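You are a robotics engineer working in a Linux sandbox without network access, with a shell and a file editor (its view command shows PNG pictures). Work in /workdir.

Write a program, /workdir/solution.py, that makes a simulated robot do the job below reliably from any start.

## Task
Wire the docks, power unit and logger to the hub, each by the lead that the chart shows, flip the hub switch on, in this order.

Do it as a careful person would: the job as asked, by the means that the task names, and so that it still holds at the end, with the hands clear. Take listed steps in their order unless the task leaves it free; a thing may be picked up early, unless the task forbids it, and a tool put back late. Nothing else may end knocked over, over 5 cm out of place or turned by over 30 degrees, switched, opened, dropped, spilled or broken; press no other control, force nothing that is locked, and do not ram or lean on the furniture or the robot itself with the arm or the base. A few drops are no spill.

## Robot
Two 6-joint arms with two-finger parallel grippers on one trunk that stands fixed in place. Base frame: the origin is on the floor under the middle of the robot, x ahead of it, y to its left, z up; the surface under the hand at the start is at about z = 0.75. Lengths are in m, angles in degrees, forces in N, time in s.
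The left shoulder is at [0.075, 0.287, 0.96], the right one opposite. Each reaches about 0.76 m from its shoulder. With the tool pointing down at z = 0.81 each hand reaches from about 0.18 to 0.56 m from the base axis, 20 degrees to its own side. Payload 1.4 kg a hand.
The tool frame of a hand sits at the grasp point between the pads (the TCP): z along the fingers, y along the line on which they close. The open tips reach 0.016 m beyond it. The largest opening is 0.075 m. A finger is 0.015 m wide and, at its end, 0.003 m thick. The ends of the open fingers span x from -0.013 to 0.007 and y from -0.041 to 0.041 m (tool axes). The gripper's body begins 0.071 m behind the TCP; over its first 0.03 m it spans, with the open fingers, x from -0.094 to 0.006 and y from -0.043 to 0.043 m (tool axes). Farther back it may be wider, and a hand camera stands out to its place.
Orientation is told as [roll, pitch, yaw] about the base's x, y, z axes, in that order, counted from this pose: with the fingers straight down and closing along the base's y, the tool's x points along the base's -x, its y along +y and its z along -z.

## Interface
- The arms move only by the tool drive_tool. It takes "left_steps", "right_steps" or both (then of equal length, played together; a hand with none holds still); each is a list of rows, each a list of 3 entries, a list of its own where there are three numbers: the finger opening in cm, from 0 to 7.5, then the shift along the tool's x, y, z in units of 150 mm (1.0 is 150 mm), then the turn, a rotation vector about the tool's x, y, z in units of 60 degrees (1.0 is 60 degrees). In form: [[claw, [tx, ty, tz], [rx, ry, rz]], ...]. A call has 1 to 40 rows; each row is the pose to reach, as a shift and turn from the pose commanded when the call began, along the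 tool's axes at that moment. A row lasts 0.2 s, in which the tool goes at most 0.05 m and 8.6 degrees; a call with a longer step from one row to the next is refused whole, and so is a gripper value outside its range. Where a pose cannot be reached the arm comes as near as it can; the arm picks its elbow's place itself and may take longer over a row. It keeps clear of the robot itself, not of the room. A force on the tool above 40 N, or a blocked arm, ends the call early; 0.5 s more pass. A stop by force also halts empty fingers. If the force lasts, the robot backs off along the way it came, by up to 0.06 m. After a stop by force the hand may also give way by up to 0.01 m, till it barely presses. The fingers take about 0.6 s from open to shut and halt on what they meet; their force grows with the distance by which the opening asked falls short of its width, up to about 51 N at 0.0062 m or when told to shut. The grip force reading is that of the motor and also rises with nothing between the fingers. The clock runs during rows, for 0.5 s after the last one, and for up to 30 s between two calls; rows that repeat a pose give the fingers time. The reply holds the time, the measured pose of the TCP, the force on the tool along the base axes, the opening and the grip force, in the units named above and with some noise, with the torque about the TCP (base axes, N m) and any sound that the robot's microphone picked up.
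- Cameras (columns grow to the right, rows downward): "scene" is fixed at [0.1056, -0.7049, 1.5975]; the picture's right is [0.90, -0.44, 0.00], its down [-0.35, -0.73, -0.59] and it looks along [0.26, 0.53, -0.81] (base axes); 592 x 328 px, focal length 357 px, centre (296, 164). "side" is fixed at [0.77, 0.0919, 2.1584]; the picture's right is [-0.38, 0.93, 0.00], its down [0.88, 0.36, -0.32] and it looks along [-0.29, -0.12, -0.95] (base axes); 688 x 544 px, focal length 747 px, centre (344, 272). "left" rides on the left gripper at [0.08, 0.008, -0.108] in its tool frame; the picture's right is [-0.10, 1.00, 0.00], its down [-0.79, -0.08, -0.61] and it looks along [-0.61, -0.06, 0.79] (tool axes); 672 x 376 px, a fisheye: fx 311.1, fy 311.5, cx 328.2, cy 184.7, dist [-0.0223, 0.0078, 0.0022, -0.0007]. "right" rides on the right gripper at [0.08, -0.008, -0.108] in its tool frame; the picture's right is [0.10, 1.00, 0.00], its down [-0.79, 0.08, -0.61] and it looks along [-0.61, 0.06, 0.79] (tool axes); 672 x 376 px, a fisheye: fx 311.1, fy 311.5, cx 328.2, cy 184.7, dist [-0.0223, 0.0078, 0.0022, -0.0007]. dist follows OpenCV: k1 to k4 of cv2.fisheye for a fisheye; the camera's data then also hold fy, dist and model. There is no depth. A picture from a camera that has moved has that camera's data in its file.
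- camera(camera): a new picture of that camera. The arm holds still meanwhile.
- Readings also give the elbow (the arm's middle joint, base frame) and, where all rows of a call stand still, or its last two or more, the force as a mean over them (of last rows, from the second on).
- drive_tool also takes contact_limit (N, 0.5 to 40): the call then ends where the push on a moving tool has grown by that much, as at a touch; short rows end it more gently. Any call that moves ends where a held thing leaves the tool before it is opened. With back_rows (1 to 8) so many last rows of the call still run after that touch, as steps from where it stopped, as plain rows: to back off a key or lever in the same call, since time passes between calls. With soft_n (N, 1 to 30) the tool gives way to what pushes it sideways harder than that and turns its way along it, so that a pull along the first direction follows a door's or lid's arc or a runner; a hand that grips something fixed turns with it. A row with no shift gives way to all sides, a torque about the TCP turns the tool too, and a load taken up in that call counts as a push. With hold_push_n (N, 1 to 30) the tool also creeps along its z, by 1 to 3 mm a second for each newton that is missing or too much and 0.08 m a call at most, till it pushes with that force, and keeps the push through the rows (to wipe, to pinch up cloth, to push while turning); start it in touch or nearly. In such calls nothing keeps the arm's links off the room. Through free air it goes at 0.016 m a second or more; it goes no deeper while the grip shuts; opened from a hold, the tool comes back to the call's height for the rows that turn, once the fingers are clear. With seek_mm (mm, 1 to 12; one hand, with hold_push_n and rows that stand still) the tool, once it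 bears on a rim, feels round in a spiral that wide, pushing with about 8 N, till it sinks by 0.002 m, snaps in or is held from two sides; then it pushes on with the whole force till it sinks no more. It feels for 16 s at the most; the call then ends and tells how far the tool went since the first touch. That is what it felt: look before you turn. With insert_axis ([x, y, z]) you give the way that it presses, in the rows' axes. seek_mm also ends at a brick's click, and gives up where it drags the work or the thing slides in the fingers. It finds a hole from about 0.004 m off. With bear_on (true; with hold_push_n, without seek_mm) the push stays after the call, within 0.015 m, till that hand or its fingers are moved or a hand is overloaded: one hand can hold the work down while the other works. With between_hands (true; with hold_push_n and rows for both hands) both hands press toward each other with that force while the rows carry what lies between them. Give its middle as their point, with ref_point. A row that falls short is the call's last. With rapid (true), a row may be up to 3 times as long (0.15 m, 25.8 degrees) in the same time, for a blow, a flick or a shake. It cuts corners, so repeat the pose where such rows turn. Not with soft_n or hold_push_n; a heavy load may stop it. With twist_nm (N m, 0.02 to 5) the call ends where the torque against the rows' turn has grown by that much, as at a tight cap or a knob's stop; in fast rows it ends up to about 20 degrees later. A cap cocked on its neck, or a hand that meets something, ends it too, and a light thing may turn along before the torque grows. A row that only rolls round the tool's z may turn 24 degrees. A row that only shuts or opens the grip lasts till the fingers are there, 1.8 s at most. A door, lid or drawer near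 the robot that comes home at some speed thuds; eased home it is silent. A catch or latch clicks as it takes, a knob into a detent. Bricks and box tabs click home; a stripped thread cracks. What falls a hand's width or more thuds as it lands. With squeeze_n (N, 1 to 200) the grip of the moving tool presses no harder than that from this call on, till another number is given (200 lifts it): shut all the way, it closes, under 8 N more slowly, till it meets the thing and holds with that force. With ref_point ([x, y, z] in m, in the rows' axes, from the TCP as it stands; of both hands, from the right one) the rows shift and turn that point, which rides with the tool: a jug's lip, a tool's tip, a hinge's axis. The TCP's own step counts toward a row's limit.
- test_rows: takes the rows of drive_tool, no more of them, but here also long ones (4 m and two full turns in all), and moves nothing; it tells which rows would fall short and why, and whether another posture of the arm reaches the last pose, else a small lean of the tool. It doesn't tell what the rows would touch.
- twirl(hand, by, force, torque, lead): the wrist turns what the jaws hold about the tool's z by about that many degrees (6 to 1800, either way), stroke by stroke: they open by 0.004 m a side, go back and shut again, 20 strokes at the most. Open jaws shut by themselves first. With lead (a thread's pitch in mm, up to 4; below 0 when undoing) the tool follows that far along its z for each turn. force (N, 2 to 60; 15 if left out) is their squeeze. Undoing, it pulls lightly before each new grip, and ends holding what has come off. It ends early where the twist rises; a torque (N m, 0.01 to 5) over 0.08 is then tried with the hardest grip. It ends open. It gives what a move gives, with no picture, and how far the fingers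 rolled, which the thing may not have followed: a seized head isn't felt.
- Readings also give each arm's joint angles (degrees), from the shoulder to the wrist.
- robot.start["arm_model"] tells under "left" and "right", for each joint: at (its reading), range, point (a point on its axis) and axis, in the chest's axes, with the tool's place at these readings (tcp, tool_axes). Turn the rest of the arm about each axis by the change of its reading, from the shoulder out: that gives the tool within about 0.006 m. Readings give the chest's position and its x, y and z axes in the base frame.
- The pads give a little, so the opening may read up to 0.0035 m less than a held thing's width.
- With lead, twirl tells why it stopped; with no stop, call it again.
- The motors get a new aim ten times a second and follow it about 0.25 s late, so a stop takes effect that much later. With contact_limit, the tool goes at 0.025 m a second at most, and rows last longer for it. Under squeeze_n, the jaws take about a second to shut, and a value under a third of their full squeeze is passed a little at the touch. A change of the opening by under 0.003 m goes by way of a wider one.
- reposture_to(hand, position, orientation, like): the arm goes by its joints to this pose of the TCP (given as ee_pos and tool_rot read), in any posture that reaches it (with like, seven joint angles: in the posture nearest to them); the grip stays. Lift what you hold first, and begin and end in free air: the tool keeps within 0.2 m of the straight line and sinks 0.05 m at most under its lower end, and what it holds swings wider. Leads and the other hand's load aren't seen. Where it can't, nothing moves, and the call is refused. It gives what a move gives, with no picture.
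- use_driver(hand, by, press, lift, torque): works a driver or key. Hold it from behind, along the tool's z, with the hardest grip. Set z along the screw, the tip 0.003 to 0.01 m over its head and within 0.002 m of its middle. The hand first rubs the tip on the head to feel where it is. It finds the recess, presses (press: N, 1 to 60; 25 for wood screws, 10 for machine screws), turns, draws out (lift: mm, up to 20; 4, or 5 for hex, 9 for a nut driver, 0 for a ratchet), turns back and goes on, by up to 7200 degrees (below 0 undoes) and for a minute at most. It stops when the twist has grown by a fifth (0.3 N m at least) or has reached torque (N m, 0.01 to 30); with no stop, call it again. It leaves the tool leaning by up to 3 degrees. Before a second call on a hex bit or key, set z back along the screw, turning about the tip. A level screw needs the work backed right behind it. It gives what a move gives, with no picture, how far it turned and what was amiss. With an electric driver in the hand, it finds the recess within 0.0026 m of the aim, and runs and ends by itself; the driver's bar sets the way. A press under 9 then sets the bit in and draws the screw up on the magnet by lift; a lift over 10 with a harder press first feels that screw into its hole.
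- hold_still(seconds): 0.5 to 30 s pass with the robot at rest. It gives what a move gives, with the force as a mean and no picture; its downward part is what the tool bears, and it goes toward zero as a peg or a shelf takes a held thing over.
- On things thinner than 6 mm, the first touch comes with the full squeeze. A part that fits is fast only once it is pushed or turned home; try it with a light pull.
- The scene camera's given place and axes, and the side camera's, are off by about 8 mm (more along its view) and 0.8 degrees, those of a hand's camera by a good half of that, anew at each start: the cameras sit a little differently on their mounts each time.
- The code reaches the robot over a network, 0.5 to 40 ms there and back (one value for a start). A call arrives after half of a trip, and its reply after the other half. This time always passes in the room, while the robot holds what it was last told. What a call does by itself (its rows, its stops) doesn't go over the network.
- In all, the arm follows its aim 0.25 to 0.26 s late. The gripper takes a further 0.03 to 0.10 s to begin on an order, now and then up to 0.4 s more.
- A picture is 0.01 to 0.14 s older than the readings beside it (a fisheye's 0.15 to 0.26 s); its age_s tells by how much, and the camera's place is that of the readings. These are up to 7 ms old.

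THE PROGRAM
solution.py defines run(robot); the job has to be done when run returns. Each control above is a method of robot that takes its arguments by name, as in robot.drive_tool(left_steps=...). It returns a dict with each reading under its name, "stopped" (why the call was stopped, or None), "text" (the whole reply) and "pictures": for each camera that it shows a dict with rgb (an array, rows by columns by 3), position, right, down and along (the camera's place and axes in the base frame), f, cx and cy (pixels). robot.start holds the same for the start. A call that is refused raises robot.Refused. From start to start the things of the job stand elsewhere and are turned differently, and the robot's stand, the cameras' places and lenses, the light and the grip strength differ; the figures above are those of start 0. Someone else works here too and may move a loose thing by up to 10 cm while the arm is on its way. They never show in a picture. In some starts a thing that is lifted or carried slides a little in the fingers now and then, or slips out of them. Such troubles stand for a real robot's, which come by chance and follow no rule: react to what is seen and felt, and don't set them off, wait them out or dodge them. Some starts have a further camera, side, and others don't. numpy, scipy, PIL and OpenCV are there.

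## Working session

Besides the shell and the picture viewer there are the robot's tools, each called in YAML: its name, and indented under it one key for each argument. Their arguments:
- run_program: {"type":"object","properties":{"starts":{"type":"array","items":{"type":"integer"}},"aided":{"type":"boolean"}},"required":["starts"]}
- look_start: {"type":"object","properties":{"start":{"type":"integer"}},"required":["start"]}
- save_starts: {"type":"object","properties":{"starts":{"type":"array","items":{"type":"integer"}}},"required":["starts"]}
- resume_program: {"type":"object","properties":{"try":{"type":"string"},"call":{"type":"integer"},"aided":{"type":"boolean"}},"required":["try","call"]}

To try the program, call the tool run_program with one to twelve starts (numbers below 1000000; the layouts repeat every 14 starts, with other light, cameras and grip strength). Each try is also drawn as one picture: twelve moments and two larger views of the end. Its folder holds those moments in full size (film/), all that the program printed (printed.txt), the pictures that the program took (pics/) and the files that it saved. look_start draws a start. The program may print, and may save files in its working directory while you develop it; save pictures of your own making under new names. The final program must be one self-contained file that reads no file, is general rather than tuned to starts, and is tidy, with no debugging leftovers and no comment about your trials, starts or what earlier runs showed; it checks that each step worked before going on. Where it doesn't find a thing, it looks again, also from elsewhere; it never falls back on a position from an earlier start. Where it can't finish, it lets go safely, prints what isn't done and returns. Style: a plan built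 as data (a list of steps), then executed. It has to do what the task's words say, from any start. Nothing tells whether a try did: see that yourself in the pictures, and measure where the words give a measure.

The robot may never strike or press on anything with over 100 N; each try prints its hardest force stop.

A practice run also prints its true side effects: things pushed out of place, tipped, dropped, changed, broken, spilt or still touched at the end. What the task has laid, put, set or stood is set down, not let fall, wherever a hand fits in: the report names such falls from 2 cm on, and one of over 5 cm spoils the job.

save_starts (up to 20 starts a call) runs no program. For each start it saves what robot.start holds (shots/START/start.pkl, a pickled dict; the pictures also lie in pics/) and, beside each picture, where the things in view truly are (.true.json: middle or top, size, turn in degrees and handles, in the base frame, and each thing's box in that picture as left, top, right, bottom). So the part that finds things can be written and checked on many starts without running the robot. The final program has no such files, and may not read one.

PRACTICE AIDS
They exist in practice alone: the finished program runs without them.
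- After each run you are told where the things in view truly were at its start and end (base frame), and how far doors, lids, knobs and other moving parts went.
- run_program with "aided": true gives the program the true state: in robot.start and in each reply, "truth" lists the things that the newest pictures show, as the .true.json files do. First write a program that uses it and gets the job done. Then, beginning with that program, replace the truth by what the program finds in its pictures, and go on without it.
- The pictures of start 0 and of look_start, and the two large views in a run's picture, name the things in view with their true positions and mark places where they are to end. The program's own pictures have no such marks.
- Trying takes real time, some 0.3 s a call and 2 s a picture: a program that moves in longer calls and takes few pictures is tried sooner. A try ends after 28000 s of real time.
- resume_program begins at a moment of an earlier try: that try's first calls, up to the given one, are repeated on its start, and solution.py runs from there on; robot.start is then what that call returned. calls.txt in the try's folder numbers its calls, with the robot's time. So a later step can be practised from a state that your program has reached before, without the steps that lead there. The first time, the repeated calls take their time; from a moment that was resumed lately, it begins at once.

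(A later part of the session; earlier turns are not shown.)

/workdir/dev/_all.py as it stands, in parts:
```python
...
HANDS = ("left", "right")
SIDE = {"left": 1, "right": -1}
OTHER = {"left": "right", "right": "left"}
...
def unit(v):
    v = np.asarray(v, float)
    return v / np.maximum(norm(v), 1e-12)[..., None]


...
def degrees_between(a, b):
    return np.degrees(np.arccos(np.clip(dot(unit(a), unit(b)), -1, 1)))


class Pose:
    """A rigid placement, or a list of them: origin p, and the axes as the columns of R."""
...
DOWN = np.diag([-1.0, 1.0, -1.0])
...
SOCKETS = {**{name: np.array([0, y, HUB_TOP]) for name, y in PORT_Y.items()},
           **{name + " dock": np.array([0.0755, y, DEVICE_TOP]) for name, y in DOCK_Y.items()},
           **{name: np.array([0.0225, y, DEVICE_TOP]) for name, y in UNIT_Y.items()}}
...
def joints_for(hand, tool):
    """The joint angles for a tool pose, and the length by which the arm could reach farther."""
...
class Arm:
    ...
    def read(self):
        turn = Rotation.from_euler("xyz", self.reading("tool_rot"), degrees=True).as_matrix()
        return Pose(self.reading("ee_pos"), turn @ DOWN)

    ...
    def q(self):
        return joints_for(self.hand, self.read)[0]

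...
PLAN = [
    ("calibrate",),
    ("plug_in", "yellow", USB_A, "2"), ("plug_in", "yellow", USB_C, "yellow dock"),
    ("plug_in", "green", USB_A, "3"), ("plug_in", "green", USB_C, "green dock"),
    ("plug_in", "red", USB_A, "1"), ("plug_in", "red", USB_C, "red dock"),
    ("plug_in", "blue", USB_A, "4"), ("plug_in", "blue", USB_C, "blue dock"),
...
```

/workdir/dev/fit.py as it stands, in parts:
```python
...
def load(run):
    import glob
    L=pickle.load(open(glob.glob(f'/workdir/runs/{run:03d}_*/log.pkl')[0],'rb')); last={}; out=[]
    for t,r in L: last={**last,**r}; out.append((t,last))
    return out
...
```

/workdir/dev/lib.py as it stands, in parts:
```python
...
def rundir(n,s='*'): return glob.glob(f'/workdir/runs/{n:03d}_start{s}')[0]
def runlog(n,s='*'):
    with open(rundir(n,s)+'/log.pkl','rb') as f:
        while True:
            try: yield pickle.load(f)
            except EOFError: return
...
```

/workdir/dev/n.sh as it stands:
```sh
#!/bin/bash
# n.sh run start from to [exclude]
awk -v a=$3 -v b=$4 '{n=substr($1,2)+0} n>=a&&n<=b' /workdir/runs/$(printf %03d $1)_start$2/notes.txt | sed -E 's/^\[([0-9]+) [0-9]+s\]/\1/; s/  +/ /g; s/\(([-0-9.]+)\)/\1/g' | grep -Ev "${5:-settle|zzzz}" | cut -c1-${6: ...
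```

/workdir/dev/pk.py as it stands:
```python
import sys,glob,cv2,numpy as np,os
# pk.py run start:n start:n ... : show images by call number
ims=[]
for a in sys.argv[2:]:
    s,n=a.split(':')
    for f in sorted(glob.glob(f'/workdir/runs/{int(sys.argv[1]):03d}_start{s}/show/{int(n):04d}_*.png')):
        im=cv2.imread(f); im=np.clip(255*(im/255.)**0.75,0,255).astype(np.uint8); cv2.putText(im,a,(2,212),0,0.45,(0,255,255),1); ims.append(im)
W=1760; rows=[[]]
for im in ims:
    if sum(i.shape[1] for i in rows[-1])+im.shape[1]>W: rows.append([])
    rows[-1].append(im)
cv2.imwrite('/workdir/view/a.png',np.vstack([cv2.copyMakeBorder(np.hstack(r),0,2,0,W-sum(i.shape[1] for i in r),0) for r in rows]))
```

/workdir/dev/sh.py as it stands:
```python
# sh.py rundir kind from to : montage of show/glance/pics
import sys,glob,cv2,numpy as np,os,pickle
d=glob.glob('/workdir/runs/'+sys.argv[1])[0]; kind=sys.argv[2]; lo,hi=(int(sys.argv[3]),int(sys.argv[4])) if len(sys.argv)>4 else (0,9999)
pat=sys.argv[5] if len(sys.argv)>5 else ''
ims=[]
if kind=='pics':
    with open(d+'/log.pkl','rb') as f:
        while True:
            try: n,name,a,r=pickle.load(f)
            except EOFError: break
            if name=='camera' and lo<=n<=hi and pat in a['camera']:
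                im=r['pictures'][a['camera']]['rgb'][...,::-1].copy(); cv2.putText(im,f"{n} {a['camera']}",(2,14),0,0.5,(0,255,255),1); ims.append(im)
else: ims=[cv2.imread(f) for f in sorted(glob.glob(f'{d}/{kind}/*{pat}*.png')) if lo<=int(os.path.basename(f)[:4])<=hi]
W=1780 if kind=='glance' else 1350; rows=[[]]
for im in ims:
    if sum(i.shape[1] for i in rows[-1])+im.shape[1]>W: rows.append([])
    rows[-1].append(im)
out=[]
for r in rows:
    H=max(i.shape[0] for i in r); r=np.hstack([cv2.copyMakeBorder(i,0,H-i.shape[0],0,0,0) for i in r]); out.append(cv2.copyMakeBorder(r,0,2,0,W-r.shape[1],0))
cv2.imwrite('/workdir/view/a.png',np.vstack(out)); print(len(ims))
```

View /workdir/view/a.png

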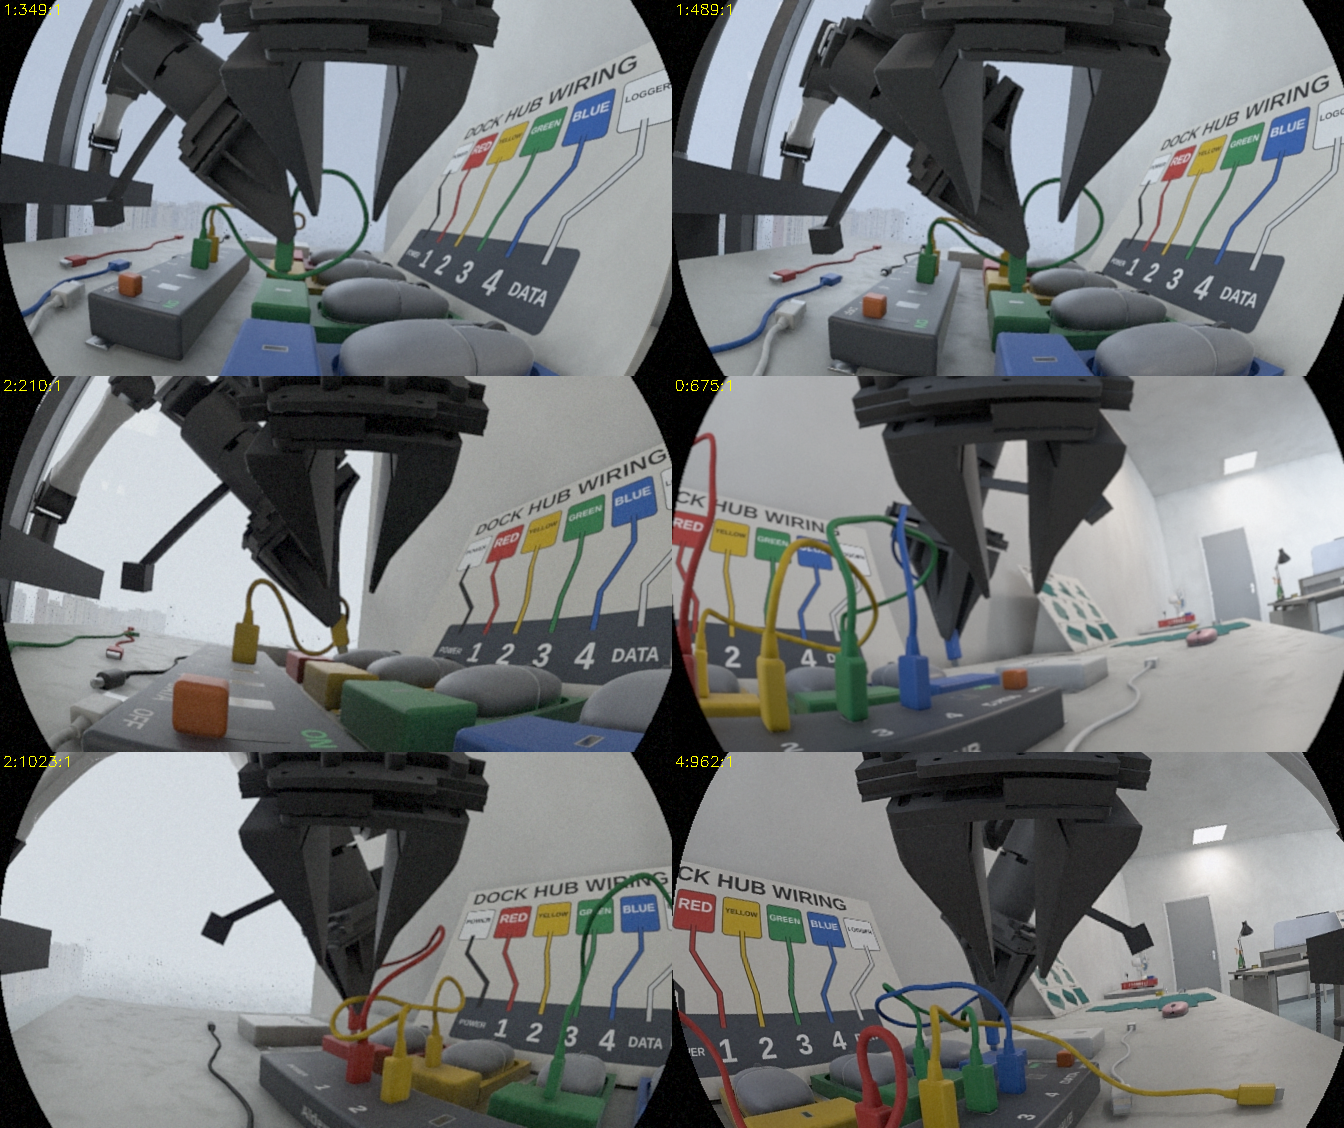

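```bash
cd /workdir/dev; cat > z4.py <<'E'
exec(open('lib.py').read())
import os
def qmul(a,b):
    return np.r_[a[3]*b[:3]+b[3]*a[:3]+np.cross(a[:3],b[:3]),a[3]*b[3]-a[:3]@b[:3]]
def qinv(a): return a*[-1,-1,-1,1]
def qax(ax,d): return np.r_[np.asarray(ax)*np.sin(np.radians(d)/2),np.cos(np.radians(d)/2)]
def qtool(hand,q):
    s=SIDE[hand]; Q=np.array([0,0,0,1.])
    for ax,a in ((-s*Z,q[0]),(Y,q[1]+q[2]-90+q[3]),(s*Z,q[4]-90),(-s*X,q[5])): Q=qmul(Q,qax(ax,a))
    return Q
def qmin(a,b): return unit(np.r_[np.cross(a,b),1+a@b])
def transport(far,p,z):
    t=unit((p-far)*[1,1,0]); return qmul(qmin(t,z),qmin(Z,t))
ims=[]
for s in (0,1,2,4,6,7):
    d=rundir(28,s); st=pickle.load(open(glob.glob(d+'/state_1_*')[0],'rb'))
    foot={h:Rotation.from_rotvec(st['arms'][h][0][21:]).as_quat() for h in HANDS}
    J={};cur={}
    for n,name,a,r in runlog(28,s):
        for h in HANDS:
            if h+'_ee_pos' in r: cur[h]=joints_for(h,Pose(r[h+'_ee_pos'],Rotation.from_euler('xyz',r[h+'_tool_rot'],degrees=True).as_matrix()@DOWN))[0]
        J[n]=dict(cur)
    QT=lambda h,n:qmul(foot[h],qtool(h,J[n][h]))
    for l in open(d+'/notes.txt'):
        m=re.match(r'\[(\d+) (\d+)s\] (.*)',l)
        if not m: continue
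        n,t,x=m.groups(); n=int(n)
        if x.startswith('====='): k=int(x.split()[1]); second=k%2==0 and k>0; sock=PLAN[k][3] if k else None; far=SOCKETS[PLAN[k-1][3]] if second else None; hist=[]
        elif not second: continue
        elif x.startswith('pregrasp'): P=Pose(*pickle.load(open(glob.glob(f'{d}/show/{n:04d}_*pregrasp.pkl')[0],'rb'))[2])
        elif x.startswith('plan'): hand=x.split()[1]
        elif x.startswith('gap'):
            Q0=transport(far,P.p,P.z); G=qmul(qinv(QT(hand,n)),Q0); holder=hand; hist=['G',round(degrees_between((P.p-far)*[1,1,0],P.z))]
        elif x.startswith('taken'):
            Q=qmul(QT(holder,n),G); holder=OTHER[holder]; G=qmul(qinv(QT(holder,n)),Q); hist.append('H')
        elif x.startswith('watch'):
            Q=qmul(QT(holder,n),G); z=Rotation.from_quat(Q).apply(Z)
            R=qmul(qinv(transport(far,SOCKETS[sock],z)),Q); tau=np.degrees(2*np.arctan2(R[2],R[3]))
            print(s,n,sock,hist,'tau',round(tau),end=' | '); hist=[]
            f=glob.glob(f'{d}/glance/{n+3:04d}_hover.png')+glob.glob(f'{d}/glance/{n+4:04d}_hover.png')+glob.glob(f'{d}/glance/{n+5:04d}_hover.png')
    print()
E
python3 z4.py
```

```text
0 192 yellow dock ['G', 56, 'H'] tau 158 | 0 346 green dock ['G', 46, 'H'] tau -132 | 0 472 red dock ['G', 46, 'H'] tau -93 | 0 627 blue dock ['G', 54, 'H', 'H'] tau 170 | 0 662 blue dock [] tau 169 | 0 816 power unit ['G', 47] tau -72 | 0 870 power unit ['H', 'H'] tau -76 | 
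1 173 yellow dock ['G', 50, 'H'] tau 155 | 1 217 yellow dock ['H', 'H'] tau 159 | 1 344 green dock ['G', 29, 'H'] tau 292 | 1 484 green dock [] tau 294 | 1 729 red dock ['G', 37, 'H'] tau -49 | 1 1016 blue dock ['G', 6, 'H'] tau -266 | 1 1144 blue dock [] tau -261 | 1 1284 blue dock ['G', 16, 'H', 'H'] tau 164 | 
2 197 yellow dock ['G', 57, 'H'] tau 152 | 2 351 yellow dock [] tau 146 | 2 625 yellow dock ['G', 97, 'H'] tau 122 | 2 788 green dock ['G', 21, 'H'] tau -251 | 2 1018 red dock ['G', 38, 'H', 'H'] tau -255 | 2 1045 red dock [] tau -253 | 2 1528 blue dock ['G', 54, 'H', 'H'] tau 78 | 2 1580 blue dock ['H', 'H'] tau 119 | 2 1810 power unit ['G', 6] tau -175 | 2 1878 power unit ['G', 21] tau -178 | 
4 384 green dock ['G', 26, 'H'] tau -226 | 4 702 red dock ['G', 21, 'H'] tau -86 | 4 957 blue dock ['G', 55, 'H', 'H'] tau 49 | 4 1003 blue dock ['H', 'H'] tau 48 | 4 1063 blue dock ['G', 161, 'H'] tau 132 | 4 1175 blue dock [] tau 132 | 4 1453 power unit ['G', 50, 'H'] tau -21 | 
6 274 yellow dock ['G', 18, 'H'] tau -198 | 6 427 green dock ['G', 24, 'H'] tau -240 | 6 655 red dock ['G', 23, 'H'] tau -92 | 6 871 blue dock ['G', 4, 'H'] tau -328 | 6 887 blue dock [] tau -309 | 6 1265 power unit ['G', 19] tau -129 | 6 1273 power unit [] tau -129 | 6 1327 power unit ['H', 'H'] tau -130 | 6 1371 power unit ['G', 111] tau -150 | 6 1556 power unit ['G', 150] tau -130 | 6 1566 power unit [] tau -130 | 
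7 357 green dock ['G', 24, 'H'] tau -243 | 7 565 red dock ['G', 35, 'H', 'H'] tau -62 | 7 611 red dock ['H', 'H'] tau -64 | 7 667 red dock ['G', 57, 'H'] tau -107 | 7 895 blue dock ['G', 40, 'H', 'H'] tau 185 | 
```

```bash
cd /workdir; for s in 0 1 2 4 6 7; do grep -B7 "no side of" runs/028_start$s/notes.txt | grep -E "pregrasp|at grasp|gap |no side" | sed -E 's/^\[([0-9]+) [0-9]+s\]/\1/; s/  +/ /g; s/TROUBLE the fingers are/=>/; s/mm apart.*//' | awk -v s=$s '{printf "%s ", ($2=="pregrasp"? s":"$0 : $0)} /=>/{print ""}' | grep pregrasp | cut -c1-220; done
```

```text
0:139 pregrasp [-103.5 -149.5 14.3] yaw 89.3 dip 2.2 roll -37.9 [0.2 0.5] grip slant 123.0 [-0.7 1. 1. ] 28.9 145 at grasp [-0.7 -0. 0.2]mm [ 0. -0.1 -0.1]deg 146 gap 0.0 146 => 0.0  
1:639 pregrasp [-59.9 214.8 11.6] yaw 57.8 dip 11.1 roll -18.7 [0.87 0.62] grip slant 90.0 [-2.5 6.5 -4.2] 28.1 649 at grasp [0.5 1.5 3.7]mm [ 0.4 -0.3 -0. ]deg 650 gap 0.0 650 => 0.0  
1:666 pregrasp [-57.1 220.2 9.7] yaw 60.9 dip -5.2 roll -35.0 [0.84 0.61] grip slant 90.0 [-3.5 4.3 -0.7] 28.4 676 at grasp [1. 1.7 1.9]mm [ 0.3 -0.3 0.1]deg 677 gap 0.0 677 => 0.0  
1:955 pregrasp [-153. 10.9 11.3] yaw 69.5 dip 3.7 roll 35.5 [0.78 0.56] grip slant 108.0 [2.3 2.7 1.1] 29.0 965 at grasp [-0.5 0. 0.9]mm [-0.3 -0.1 -0.2]deg 966 gap 0.0 966 => 0.0  
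1:1204 pregrasp [ -80.7 -178.6 11.3] yaw -176.2 dip 9.8 roll 80.2 [0.6 0.3] grip slant 58.0 [ 0. -0. -17.] 23.0 1212 at grasp [0.6 0.2 0.5]mm [-0. -0. 0.1]deg 1213 gap 4.4 1213 => 4.4  
1:1488 pregrasp [-102.5 73.6 23. ] yaw 167.0 dip 16.2 roll 3.0 [0.4 0.39] grip slant 67.0 [ -0.8 0.1 -14.9] 34.9 1498 at grasp [-0.2 1. 0.5]mm [ 0.2 0.1 -0.1]deg 1499 gap 0.0 1499 => 0.0  
1:1718 pregrasp [ -2.7 236.4 5.8] yaw -128.8 dip -0.7 roll 0.3 [0.94 0.43] grip slant 90.0 [-10.3 2.5 -3.8] 29.0 1728 at grasp [ 0.1 -0.6 0.3]mm [-0.3 -0.2 0. ]deg 1729 gap 1.4 1729 => 1.4  
1:1764 pregrasp [ 0.3 236.7 7.2] yaw -129.7 dip 4.5 roll -8.7 [0.88 0.53] grip slant 87.0 [-9.5 -0.6 -3.2] 31.4 1772 at grasp [-0.4 -1.5 -2.3]mm [-0.4 0. 0.1]deg 1773 gap 0.9 1773 => 0.9  
1:2001 pregrasp [-28.1 257.8 6. ] yaw 46.0 dip 2.1 roll -0.1 [0.95 0.57] grip slant 90.0 [-0. 6.9 -5.3] 20.6 2009 at grasp [-0. 0.9 0.7]mm [ 0.1 -0. 0. ]deg 2010 gap 0.0 2010 => 0.0  
2:144 pregrasp [ -65.5 -156. 10.2] yaw 101.4 dip 8.4 roll 48.2 [0.7 0.53] grip slant 123.0 [ 5.4 5.8 -1.4] 20.7 152 at grasp [-0.5 -0.6 0.5]mm [-0.2 0. -0.1]deg 153 gap 0.0 153 => 0.0  
2:725 pregrasp [-93.6 215.6 11.1] yaw 31.5 dip 28.1 roll -27.4 [0.38 0.49] grip slant 70.0 [-4. 6.5 -6.2] 28.1 733 at grasp [-1.5 0.7 1.9]mm [-0.1 -0.1 0.2]deg 734 gap 0.0 734 => 0.0  
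2:1207 pregrasp [-87.3 247. 7.5] yaw 69.7 dip 1.9 roll -35.2 [0.83 0.61] grip slant 90.0 [-4.3 5.9 -3.5] 22.8 1215 at grasp [0.2 1.5 2.2]mm [ 0.3 -0.1 0.2]deg 1216 gap 0.0 1216 => 0.0  
2:1937 pregrasp [-295.3 153.7 59.6] yaw 84.9 dip 4.5 roll 67.3 [-0.73 0.19] grip slant 58.0 [ 0. -0. -17.] 30.6 1947 at grasp [-2. 2.1 1.2]mm [ 0.3 0.5 -0.2]deg 1948 gap 0.0 1948 => 0.0  
2:1998 pregrasp [-237.3 536.6 6. ] yaw 81.9 dip -0.1 roll 0.7 [-0.7 0.36] grip slant 59.0 [ 1.9 3.8 -20.8] 34.7 2008 at grasp [-2.8 -1.5 2.5]mm [-0.4 0.9 -0.2]deg 2009 gap 0.0 2009 => 0.0  
2:2023 pregrasp [-268.1 503.9 6. ] yaw -88.5 dip 0.7 roll -0.6 [0.65 0.28] grip slant 90.0 [-0.6 2.1 1. ] 30.8 2033 at grasp [-3.7 -1.9 1.3]mm [-0.8 0.9 0. ]deg 2034 gap 16.5 2034 => 16.5  
2:2051 pregrasp [-311.5 367.3 81.5] yaw -55.7 dip 22.1 roll -17.2 [-0.38 0.29] grip slant 90.0 [ 0. -0. 1.] 31.2 2061 at grasp [-2. -0.4 4.2]mm [-0.2 0.7 -0. ]deg 2062 gap 0.0 2062 => 0.0  
2:2076 pregrasp [-64.9 -68. 12. ] yaw 153.9 dip -16.9 roll -39.1 [0.25 0.35] grip slant 123.0 [-0. -0. 3.] 23.4 2086 at grasp [ 2.2 -0.9 1.6]mm [-0. -0.4 -0.2]deg 2087 gap 0.0 2087 => 0.0  
4:427 pregrasp [-130.2 5.2 4.5] yaw 160.0 dip 0.2 roll 0.9 [0.92 0.66] grip slant 58.0 [ 0.1 6. -15. ] 25.8 433 at grasp [ 2.8 -2.4 7.6]mm [-1.4 -0.2 -0.1]deg 434 gap 0.0 434 => 0.0  
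4:446 pregrasp [-135.1 6.5 5.1] yaw 156.8 dip -1.5 roll 0.9 [0.89 0.65] grip slant 58.0 [ 0.1 6.4 -16.8] 31.2 452 at grasp [ 1.9 -1.5 5.6]mm [-0.6 -0.5 -0.1]deg 453 gap 0.0 453 => 0.0  
4:862 pregrasp [ -28.5 -216.1 7.6] yaw 125.0 dip 3.8 roll 2.8 [0.85 0.5 ] grip slant 90.0 [ 0.2 3.5 -23.1] 28.8 868 at grasp [-0.5 0.4 -3.3]mm [-0. -0.4 0.1]deg 869 gap 13.7 869 => 13.7  
4:883 pregrasp [ -34.7 -216.7 11.4] yaw 112.7 dip 20.7 roll 6.0 [0.77 0.58] grip slant 90.0 [ -0. 0. -23.] 28.1 889 at grasp [-1.3 -1. -0.9]mm [ 0.1 0.2 -0. ]deg 890 gap 13.9 890 => 13.9  
6:217 pregrasp [-159.7 90.1 8.6] yaw 84.0 dip -3.1 roll 34.3 [0.76 0.55] grip slant 108.0 [3.7 6.4 1.4] 22.8 225 at grasp [ 1.6 -0.5 2.2]mm [-0.1 -0.4 0. ]deg 226 gap 0.0 226 => 0.0  
6:1100 pregrasp [-136.5 20.7 10. ] yaw 59.3 dip 6.9 roll -44.4 [0.33 0.56] grip slant 123.0 [-4. 4.7 -3.5] 21.0 1110 at grasp [ 1.1 -1.2 3.9]mm [-0.4 -0.2 0.1]deg 1111 gap 0.0 1111 => 0.0  
6:1123 pregrasp [-135.8 24.4 10.4] yaw 56.8 dip 6.8 roll -40.6 [0.5 0.53] grip slant 108.0 [-2.4 3.2 0.7] 20.9 1133 at grasp [ 0.5 -1. 1. ]mm [-0.3 -0.1 -0.1]deg 1134 gap 0.0 1134 => 0.0  
6:1470 pregrasp [-84.9 241.1 6.6] yaw 178.4 dip -3.1 roll -0.3 [0.93 0.61] grip slant 58.0 [ -0. 3.8 -16.8] 25.7 1480 at grasp [-3.3 0.6 0.6]mm [0.2 1.1 0. ]deg 1481 gap 7.4 1481 => 7.4  
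6:1714 pregrasp [-110.7 -85.6 36.4] yaw 114.1 dip -59.9 roll -6.0 [-0.64 0.29] grip slant 115.0 [-0. 0. 1.] 31.2 1724 at grasp [ 0.3 0. -0.7]mm [0.1 0.2 0. ]deg 1725 gap 0.0 1725 => 0.0  
```

```bash
cd /workdir/dev; python3 pk.py 28 0:139 1:639 1:666 1:955 2:144 2:1207 6:217 6:1100 6:1123 4:427; python3 - <<'E'
import cv2
im=cv2.imread('/workdir/view/a.png'); print(im.shape)
E
cd ..; dev/n.sh 28 0 128 168 'travel' 200;  dev/n.sh 28 4 414 436 'travel' 200
```

```text
(1110, 1760, 3)
128 ===== 2 plug_in yellow USB-C yellow dock
133 search yellow [-120. -183.6 0. ] (92, 0.86) [(53, [-98.0, -149.0, 4.0]), (21, [49.0, 84.0, 4.0]), (20, [-63.0, -146.0, 4.0]), (11, [111.0, 4.0, 4.0])]
136 inspect USB-C [-102.5 -150.2 16.3] yaw 89.1 dip 2.3 roll -35.5 [120, 152, 106] [[0.29, 0.51], [0.76, 0.6]] (48, 0.89)
136 plan right 1 8.4 start 2.0 seat 1.9 3 ('right', (123, 1, 1.0), (45, 2, -25.0), 0.0, 1.6, 0.8)
139 pregrasp [-103.5 -149.5 14.3] yaw 89.3 dip 2.2 roll -37.9 [0.2 0.5] grip slant 123.0 [-0.7 1. 1. ] 28.9
141 right settle [ 0.1 -0.1 0.2] [0. 0. 0. 0. 0. 0.]
143 right settle [ 0.3 -0.2 0.2] [0. 0. 0. 0. 0. 0.]
145 right settle [-0.7 -0. 0.2] [0. 0. 0. 0. 0. 0.]
145 at grasp [-0.7 -0. 0.2]mm [ 0. -0.1 -0.1]deg
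146 gap 0.0
146 TROUBLE the fingers are 0.0 mm apart, which is no side of the plug
154 search yellow [-115. -150. 0.] (47, 0.84) [(46, [-105.0, -150.0, 4.0]), (37, [-94.0, -148.0, 4.0]), (22, [42.0, -84.0, 4.0]), (21, [52.0, -60.0, 4.0])]
157 inspect USB-C [-102. -147.2 15.1] yaw 87.3 dip 7.2 roll -23.8 [144, 155, 103] [[0.2, 0.53], [0.77, 0.59]] (47, 0.81)
157 plan right 1 9.9 start 2.9 seat 1.9 5 ('right', (108, 1, 3.0), (45, 2, -25.0), 0.8, 1.4, 0.8)
160 pregrasp [-101.9 -148.2 13.1] yaw 89.5 dip 9.5 roll -20.4 [0.2 0.47] grip slant 108.0 [0. 0. 3.] 29.1
162 right settle [-0.1 0.3 -0.2] [0. 0. 0. 0. 0. 0.]
164 right settle [-0.5 0.2 0.9] [0. 0. 0. 0. 0. 0.]
166 at grasp [-1.2 -0.1 -1.2]mm [-0.1 0.5 0.1]deg
167 gap 6.9
414 ===== 5 plug_in red USB-A 1
419 search red [-160. 0. 0.] (24, 0.8) [(69, [-131.0, 8.0, 10.0]), (30, [-27.0, 308.0, 5.0]), (30, [-56.0, 183.0, 9.0]), (13, [-59.0, 205.0, 4.0])]
422 inspect USB-A [-130. 7.7 4.1] yaw 159.9 dip 0.1 roll 0.7 [205, 209, 153, 176, 183, 139] [[0.85, 0.65], [0.73, 0.62]] (0, 0.0)
422 plan left 0 5.6 start 3.8 seat 1.8 0
427 pregrasp [-130.2 5.2 4.5] yaw 160.0 dip 0.2 roll 0.9 [0.92 0.66] grip slant 58.0 [ 0.1 6. -15. ] 25.8
429 left settle [ 0.5 0.7 -0.4] [0. 0. 0. 0. 0. 0.]
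431 left settle [ 1.5 -1.6 4.4] [-0.01 0.37 -0.07 0.23 0.09 0.09]
433 left settle [ 2.8 -2.6 7.7] [0.17 0.74 0.14 0.28 0.83 0.22]
433 at grasp [ 2.8 -2.4 7.6]mm [-1.4 -0.2 -0.1]deg
434 gap 0.0
434 TROUBLE the fingers are 0.0 mm apart, which is no side of the plug
```

View /workdir/view/a.png

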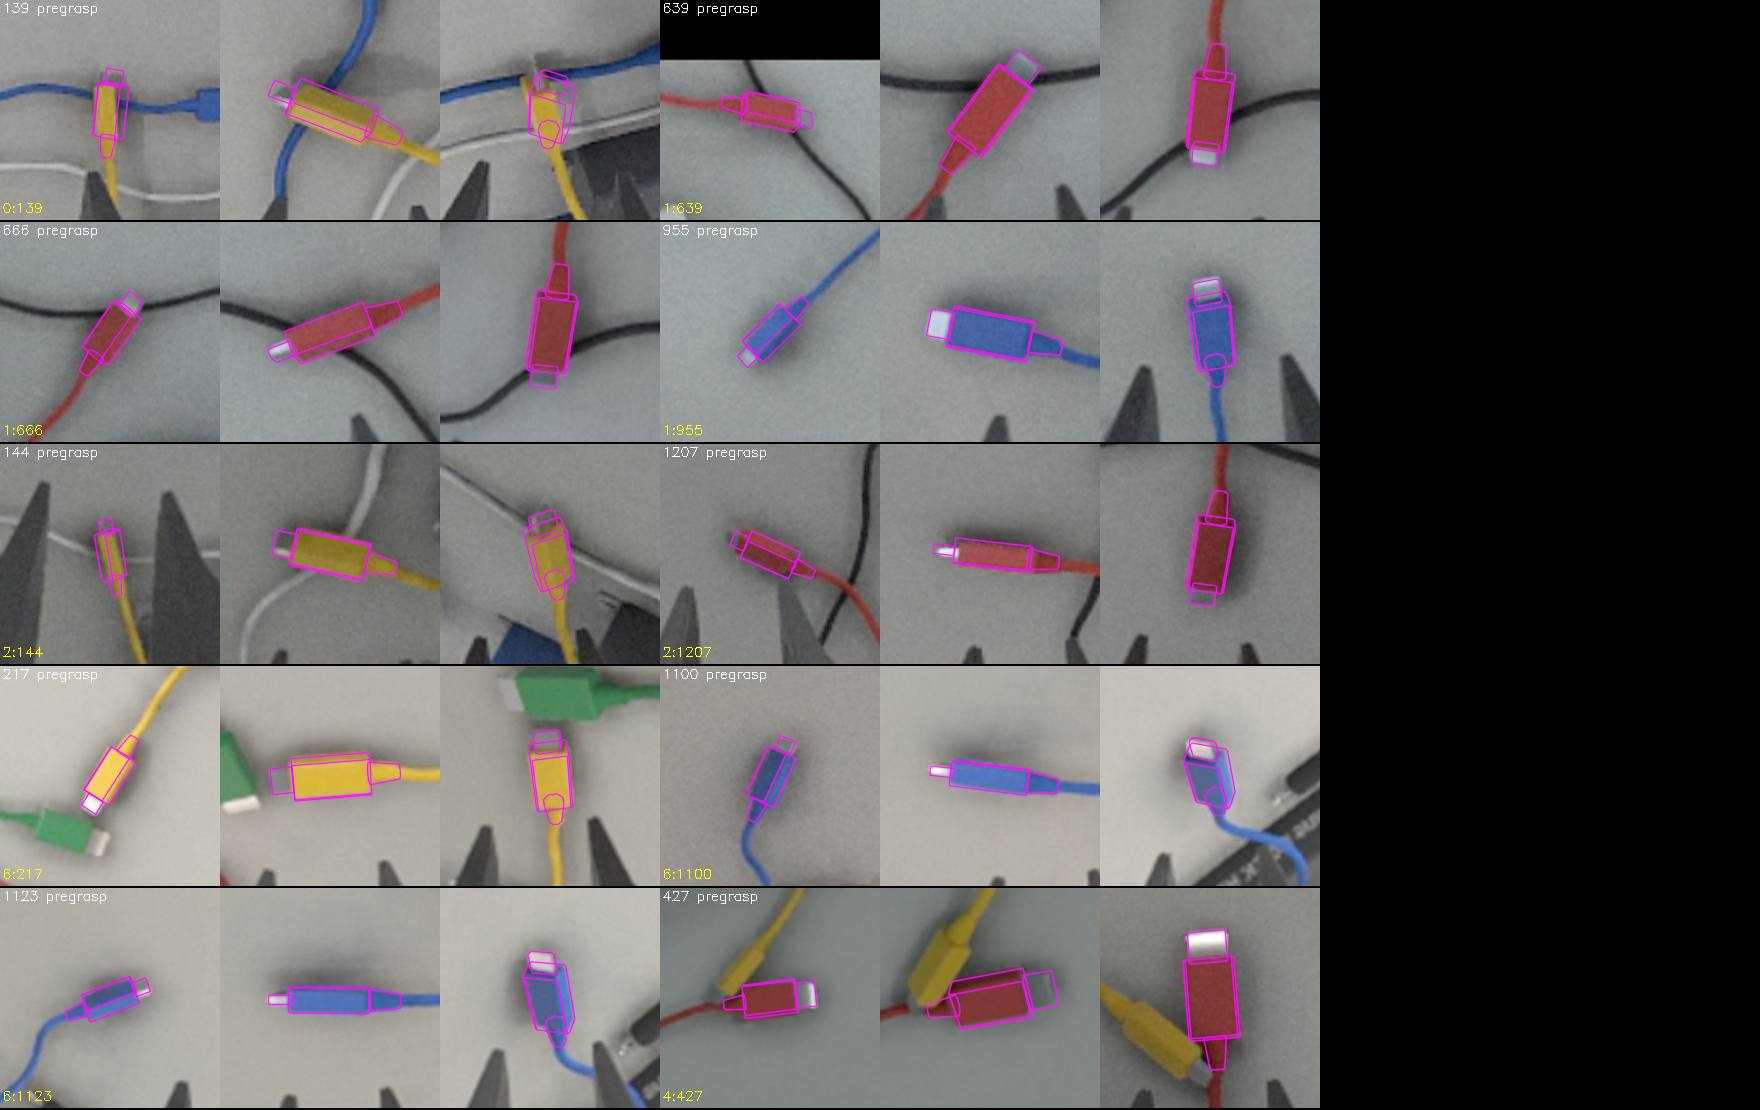

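```bash
cd /workdir; dev/n.sh 28 7 140 166 'settle' 220; dev/n.sh 28 4 136 156 'settle' 220; dev/n.sh 28 6 515 542 'settle' 220; dev/n.sh 28 1 1440 1476 'zzz' 200;  dev/n.sh 28 1 1655 1690 'zzz' 200
```

```text
140 test: right hand would fall short: row 25 (row 25: the arm can't take that pose from this posture; short by 0.006 m and 350.0 degrees; another posture of the arm reac
140 right travel [ 75.5 -39.1 89. ] 42 1.9 [0. 0.] 0.0
141 test: right hand would fall short: row 24, 25, 26, 27, 28, 29, 30, 31, 32 (row 24: joint 4 at its end (1 is at the shoulder); short by 0.009 m and 327.0 degrees; anot
141 right travel [ 75.5 -39.1 89. ] 8 2.8 [0. 0.] 0.5
142 test: right hand would fall short: row 24 (row 24: joint 4 at its end (1 is at the shoulder); short by 0.007 m and 342.0 degrees; another posture of the arm reaches t
142 TROUBLE the right arm has no free way
145 right travel [ -36.1 -170.9 168.4] 4 0.7 [0. 0.] 0.0
148 search yellow [ -34.3 -215.1 0. ] (28, 0.88) [(37, [22.0, -192.0, 4.0]), (34, [89.0, -90.0, 18.0]), (25, [59.0, -62.0, 73.0]), (25, [85.0, -7.0, 4.0])]
148 right travel [ 10.2 -163.3 76.5] 6 1.2 [0. 0.] 0.0
151 inspect USB-C [ 23.2 -191.9 9.3] yaw 116.7 dip 6.4 roll 4.7 [119, 125, 82] [[0.25, 0.44], [0.85, 0.51]] (46, 0.75)
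151 plan right 1 11.4 start 1.0 seat 5.5 3 ('right', (123, 1, -1.0), (58, 2, -25.0), 0.6, 1.8, 0.6)
151 right travel [ -27.6 -215.9 63.6] 4 0.7 [0. 0.] 0.0
154 pregrasp [ 21.9 -190.7 10.3] yaw 125.6 dip 14.7 roll 8.1 [0.51 0.46] grip slant 123.0 [ 0.4 4.3 -1.5] 28.1
160 at grasp [-2.5 1.2 -3.8]mm [ 0. 0.9 -0.2]deg
161 gap 7.0
163 TROUBLE no way was found to bring the yellow plug to its socket
166 TROUBLE no way was found to bring the yellow plug to its socket
136 inspect USB-C [ -48.6 -158.6 4.4] yaw 111.3 dip -1.4 roll -0.5 [118, 107, 77] [[0.86, 0.56]] (44, 0.81)
136 right travel [ -43.4 -130.4 78.5] 5 0.5 [0. 0.] 0.0
139 inspect USB-C [ -48.3 -160. 10.2] yaw 111.8 dip 22.1 roll 48.0 [223, 132, 210] [[0.8, 0.56], [0.83, 0.6]] (45, 0.73)
139 plan right 0 10.8 start 3.9 seat 6.9 4
139 right travel [ -34.1 -179.2 77.4] 4 0.8 [0. 0.] 0.0
142 pregrasp [ -48.2 -159.3 11.1] yaw 113.5 dip 22.6 roll 54.4 [0.78 0.64] grip slant 64.0 [ 2.1 0.6 -15.7] 28.2
150 at grasp [ 1.1 -0.5 1.1]mm [-0.1 -0.2 -0.1]deg
151 gap 7.0
153 TROUBLE no way was found to bring the yellow plug to its socket
156 TROUBLE no way was found to bring the yellow plug to its socket
515 inspect USB-C [-62. 228.9 4.2] yaw 64.9 dip 0.3 roll 1.3 [103, 103, 68] [[0.64, 0.57]] (65, 0.79)
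515 left travel [-45.6 252.4 78.1] 7 0.4 [0. 0.] 0.0
518 inspect USB-C [-60.9 229.6 12.8] yaw 63.8 dip 3.8 roll -61.0 [169, 196, 137] [[0.72, 0.59], [0.77, 0.56]] (55, 0.8)
518 plan left 1 9.6 start 1.7 seat 2.8 3 ('left', (123, 2, 1.0), (45, 2, -27.0), 0.4, 1.3, 1.2)
518 left travel [-103.7 268.6 66.4] 5 0.7 [0. 0.] 0.0
521 pregrasp [-61.2 229.5 12. ] yaw 63.7 dip 2.5 roll -61.4 [0.42 0.62] grip slant 123.0 [-3.1 1.7 0.8] 25.1
527 at grasp [ 0. 0.9 -2.5]mm [ 0.3 0.3 -0. ]deg
528 gap 7.1
530 plan left 1 8.1 start 1.0 seat 2.4 1 ('left', (0, 0, -13.0), (45, 2, -25.0), 0.5, 1.4, 0.8)
530 left travel [-94. 155.9 106.4] 17 0.7 [0. 0.] 0.0
532 right travel [-79.6 117.7 186.6] 32 1.5 [0. 0.] 0.0
536 measure left 7.1 [-3.8 0.1 0.5] [-1.2 -6.2 0.3] slant 117.0 [107, 109, 109] [[-0.62, 0.7], [0.81, 0.63]] [(40, 0.8), (67, 0.81)] [0.4 0.2 0.3] [-0.1 -0.1 0.1]
536 handover [inf inf inf inf inf inf inf inf inf inf inf inf inf inf inf inf inf inf] 3
536 TROUBLE there is no room on the plug for the other hand
539 TROUBLE no way was found to bring the red plug to its socket
542 TROUBLE no way was found to bring the red plug to its socket
1440 right settle [-1.3 -2.5 -0.3] [-1.5 0.6 -0.7] [ 0.8 -1. -0.3] [ 0.34 0.11 0.71 -2.3 0.68 0.64]
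1444 right settle [-1.7 -0.3 -0.7] [-0.1 0.5 0.4] [ 0.28 0.19 0.34 -1.97 0.61 0.57]
1446 taken 10.3 [ 0.4 -0.2 -0.1]mm [-0.3 -0.2 -0.1]deg
1449 left travel [-175.8 414.7 246.4] 43 1.5 [0. 0.] 0.0
1451 right travel [-104.5 12.4 66.2] 7 0.6 [0. 0.] 0.0
1458 right travel [-118.3 71.9 171.9] 6 0.7 [0. 0.] 0.0
1461 search black [-101.1 51.2 0. ] (41, 0.69) [(51, [64.0, 196.0, 105.0]), (45, [-10.0, 287.0, 5.0]), (44, [130.0, 272.0, 6.0]), (40, [8.0, 367.0, 5.0])]
1461 right travel [-210.5 -242. 256.7] 13 1.6 [0. 0.] 0.0
1463 left travel [120. 294.6 86.1] 15 1.5 [0. 0.] 0.0
1466 inspect barrel [ 62.6 194.8 107.5] yaw -75.6 dip 37.2 roll 9.3 [-65, 52, 46] [[0.88, 0.77], [-0.01, 0.01]] (13, 0.23)
1466 left travel [ 41.8 189.5 183. ] 4 0.8 [0. 0.] 0.0
1469 inspect barrel [ 60.8 228.9 80.3] yaw -88.5 dip 26.7 roll -3.0 [-96, 48, 47] [[0.47, 0.43]] (48, 0.71)
1469 left travel [ 64.3 249.9 157.1] 1 0.4 [0. 0.] 0.0
1472 inspect barrel [ 51.7 229.4 71.3] yaw -85.8 dip 63.3 roll 3.6 [-20, -2, -13] [[0.59, 0.47], [-0.62, 0.34]] (9, 0.14)
1472 left travel [-25.8 280.9 82.2] 5 0.9 [0. 0.] 0.0
1474 robot: stopped in row 1 (left hand): the force on the tool passed its limit at 40 N (the readings are from after the stop); the commanded pose is now the measured one
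1474 TROUBLE stopped in row 1 (left hand): the force on the tool passed its limit at 40 N (the readings are from after the stop); the commanded pose is now the measured one
1655 inspect barrel [138.1 277.2 5.7] yaw -52.8 dip 1.1 roll -0.5 [114, 144, 137] [[0.89, 0.5], [0.81, 0.53]] (26, 0.34)
1655 plan left 1 14.9 start 3.0 seat 6.2 28 ('left', (-70, 3, -1.0), (58, 3, -27.0), 0.4, 2.4, 1.0)
1655 left travel [123.9 275.4 75. ] 4 0.8 [0. 0.] 0.0
1658 pregrasp [137.5 275.6 5.7] yaw -53.3 dip 4.1 roll -0.5 [0.76 0.37] grip slant 70.0 [-0.1 6.2 -1.1] 18.7
1664 left settle [-7.5 2.4 3.9] [-5.4 0.8 -1.4] [-1.7 2. -0.7] [ 0.18 1.97 -2.5 -0.08 0.04 0.19]
1666 left settle [-5. 0.6 -4. ] [ 0.13 2.2 -2.5 0.05 -0.09 0.06]
1668 at grasp [-3.7 -0.1 -4.7]mm [-0. 0.5 0. ]deg
1669 gap 10.3
1671 plan left 1 12.2 start 1.2 seat 5.8 4 ('left', (0, 0, -13.0), (58, 3, -25.0), 0.5, 2.1, 0.6)
1671 left travel [-70.1 206. 150.4] 9 1.2 [0. 0.] 0.0
1673 robot: stopped in row 5 (left hand): the force on the tool passed its limit at 40 N (the readings are from after the stop); the commanded pose is now the measured one
1673 TROUBLE stopped in row 5 (left hand): the force on the tool passed its limit at 40 N (the readings are from after the stop); the commanded pose is now the measured one
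1678 plan left 1 12.4 start 1.2 seat 5.8 4 ('left', (0, 0, -13.0), (58, 3, -25.0), 0.5, 2.3, 0.6)
1678 left travel [-116.7 167.6 105.9] 17 1.9 [0.4 0. ] 0.4
1680 robot: stopped in row 3 (left hand): the force on the tool passed its limit at 42 N (the readings are from after the stop); the commanded pose is now the measured one
1680 TROUBLE stopped in row 3 (left hand): the force on the tool passed its limit at 42 N (the readings are from after the stop); the commanded pose is now the measured one
1685 plan left 1 12.3 start 1.2 seat 5.8 4 ('left', (0, 0, -13.0), (58, 3, -25.0), 0.5, 2.2, 0.6)
1685 left travel [-90.2 149.2 113.3] 30 1.4 [0.2 0. ] 0.2
1687 robot: stopped in row 3 (left hand): the force on the tool passed its limit at 40 N (the readings are from after the stop); the commanded pose is now the measured one
1687 TROUBLE stopped in row 3 (left hand): the force on the tool passed its limit at 40 N (the readings are from after the stop); the commanded pose is now the measured one
```

```bash
cd /workdir; dev/n.sh 28 2 755 815 'settle' 170; dev/n.sh 28 1 1008 1018 'settle' 170; python3 dev/sh.py 028_start2 pics 770 830; python3 - <<'E'
exec(open('/workdir/dev/lib.py').read())
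for n,name,a,r in runlog(28,1):
    if n in(1472,1474): print(n,r['left_joint angles'],r['left_force'],r['left_elbow'],r['left_ee_pos'])
E
```

```text
760 at grasp [-1.3 -0.5 -2.3]mm [0. 0.6 0.2]deg
761 gap 11.7
763 plan left 1 11.1 start 1.5 seat 1.9 5 ('left', (0, 0, -13.0), (35, 0, -27.0), 2.5, 1.7, 1.6)
763 left travel [-64.8 168.1 161.2] 107 26.8 [22.2 0. ] 22.2
765 right travel [-89.6 81.4 165.2] 52 4.0 [0. 1.6] 1.6
769 measure left 11.7 [-2.6 -0.1 -1.4] [0.1 3.1 0. ] slant 126.0 [82, 83, 83] [[-0.23, 0.48], [0.47, 0.78]] [(82, 0.71), (67, 0.78)] [ 0.6 -0.2 -0.2] [0.2 0.6 0.7]
769 handover [inf 7.7 6.4 7.1 inf inf inf inf inf inf inf inf inf inf inf inf inf inf] 2
781 taken 6.9 [-1. 0.5 0. ]mm [-0. -0.2 0.1]deg
784 plan right 0 3.5 start 1.6 seat 1.9 0
784 right travel [ 69.3 -50. 109.9] 77 1.6 [0. 0.] 0.0
786 robot: heard: pop
788 watch -2.3
788 left travel [30.6 53.1 82.2] 18 1.3 [0. 0.] 0.0
793 measure right 6.9 [-0.8 -0.1 -0.6] [-0.4 -3.7 -1. ] slant 31.0 [61, 61, 61] [[-0.41, 0.62], [0.24, 0.69]] [(60, 0.61), (22, 0.59)] [ 0.3 0.6 -0.6] [0. 0. 0.]
799 press [ 0.1 -0.2 -3. ] False [0.9, 0.7, 7.1]
801 measure right 6.9 [1.8 0.1 0.5] [-1. 9.8 1.6] slant 41.0 [45, 46, 46] [[-0.3, 0.53], [0.35, 0.64]] [(50, 0.51), (22, 0.59)] [0.8 0.5 1. ] [0. 0. 0.]
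807 measure right 6.9 [ 1.2 -0.1 0.2] [ 0.2 0.2 -0.3] slant 32.0 [56, 56, 56] [[-0.35, 0.52], [0.24, 0.66]] [(55, 0.6), (23, 0.61)] [-0. -0. -1.] [0. 0. 0.]
1009 taken 6.9 [-0.9 0.9 0.5]mm [0.1 0. 0.2]deg
1012 plan right 0 2.7 start 1.1 seat 1.7 0
1012 right travel [ 69.3 -150. 105.9] 9 1.2 [0. 0.] 0.0
1016 watch -1.4
1016 left travel [ 98.6 -36.1 99.4] 100 4.5 [0. 0.7] 0.9
1018 robot: heard: pop
11Traceback (most recent call last):
  File "<stdin>", line 3, in <module>
KeyError: 'left_joint angles'
```

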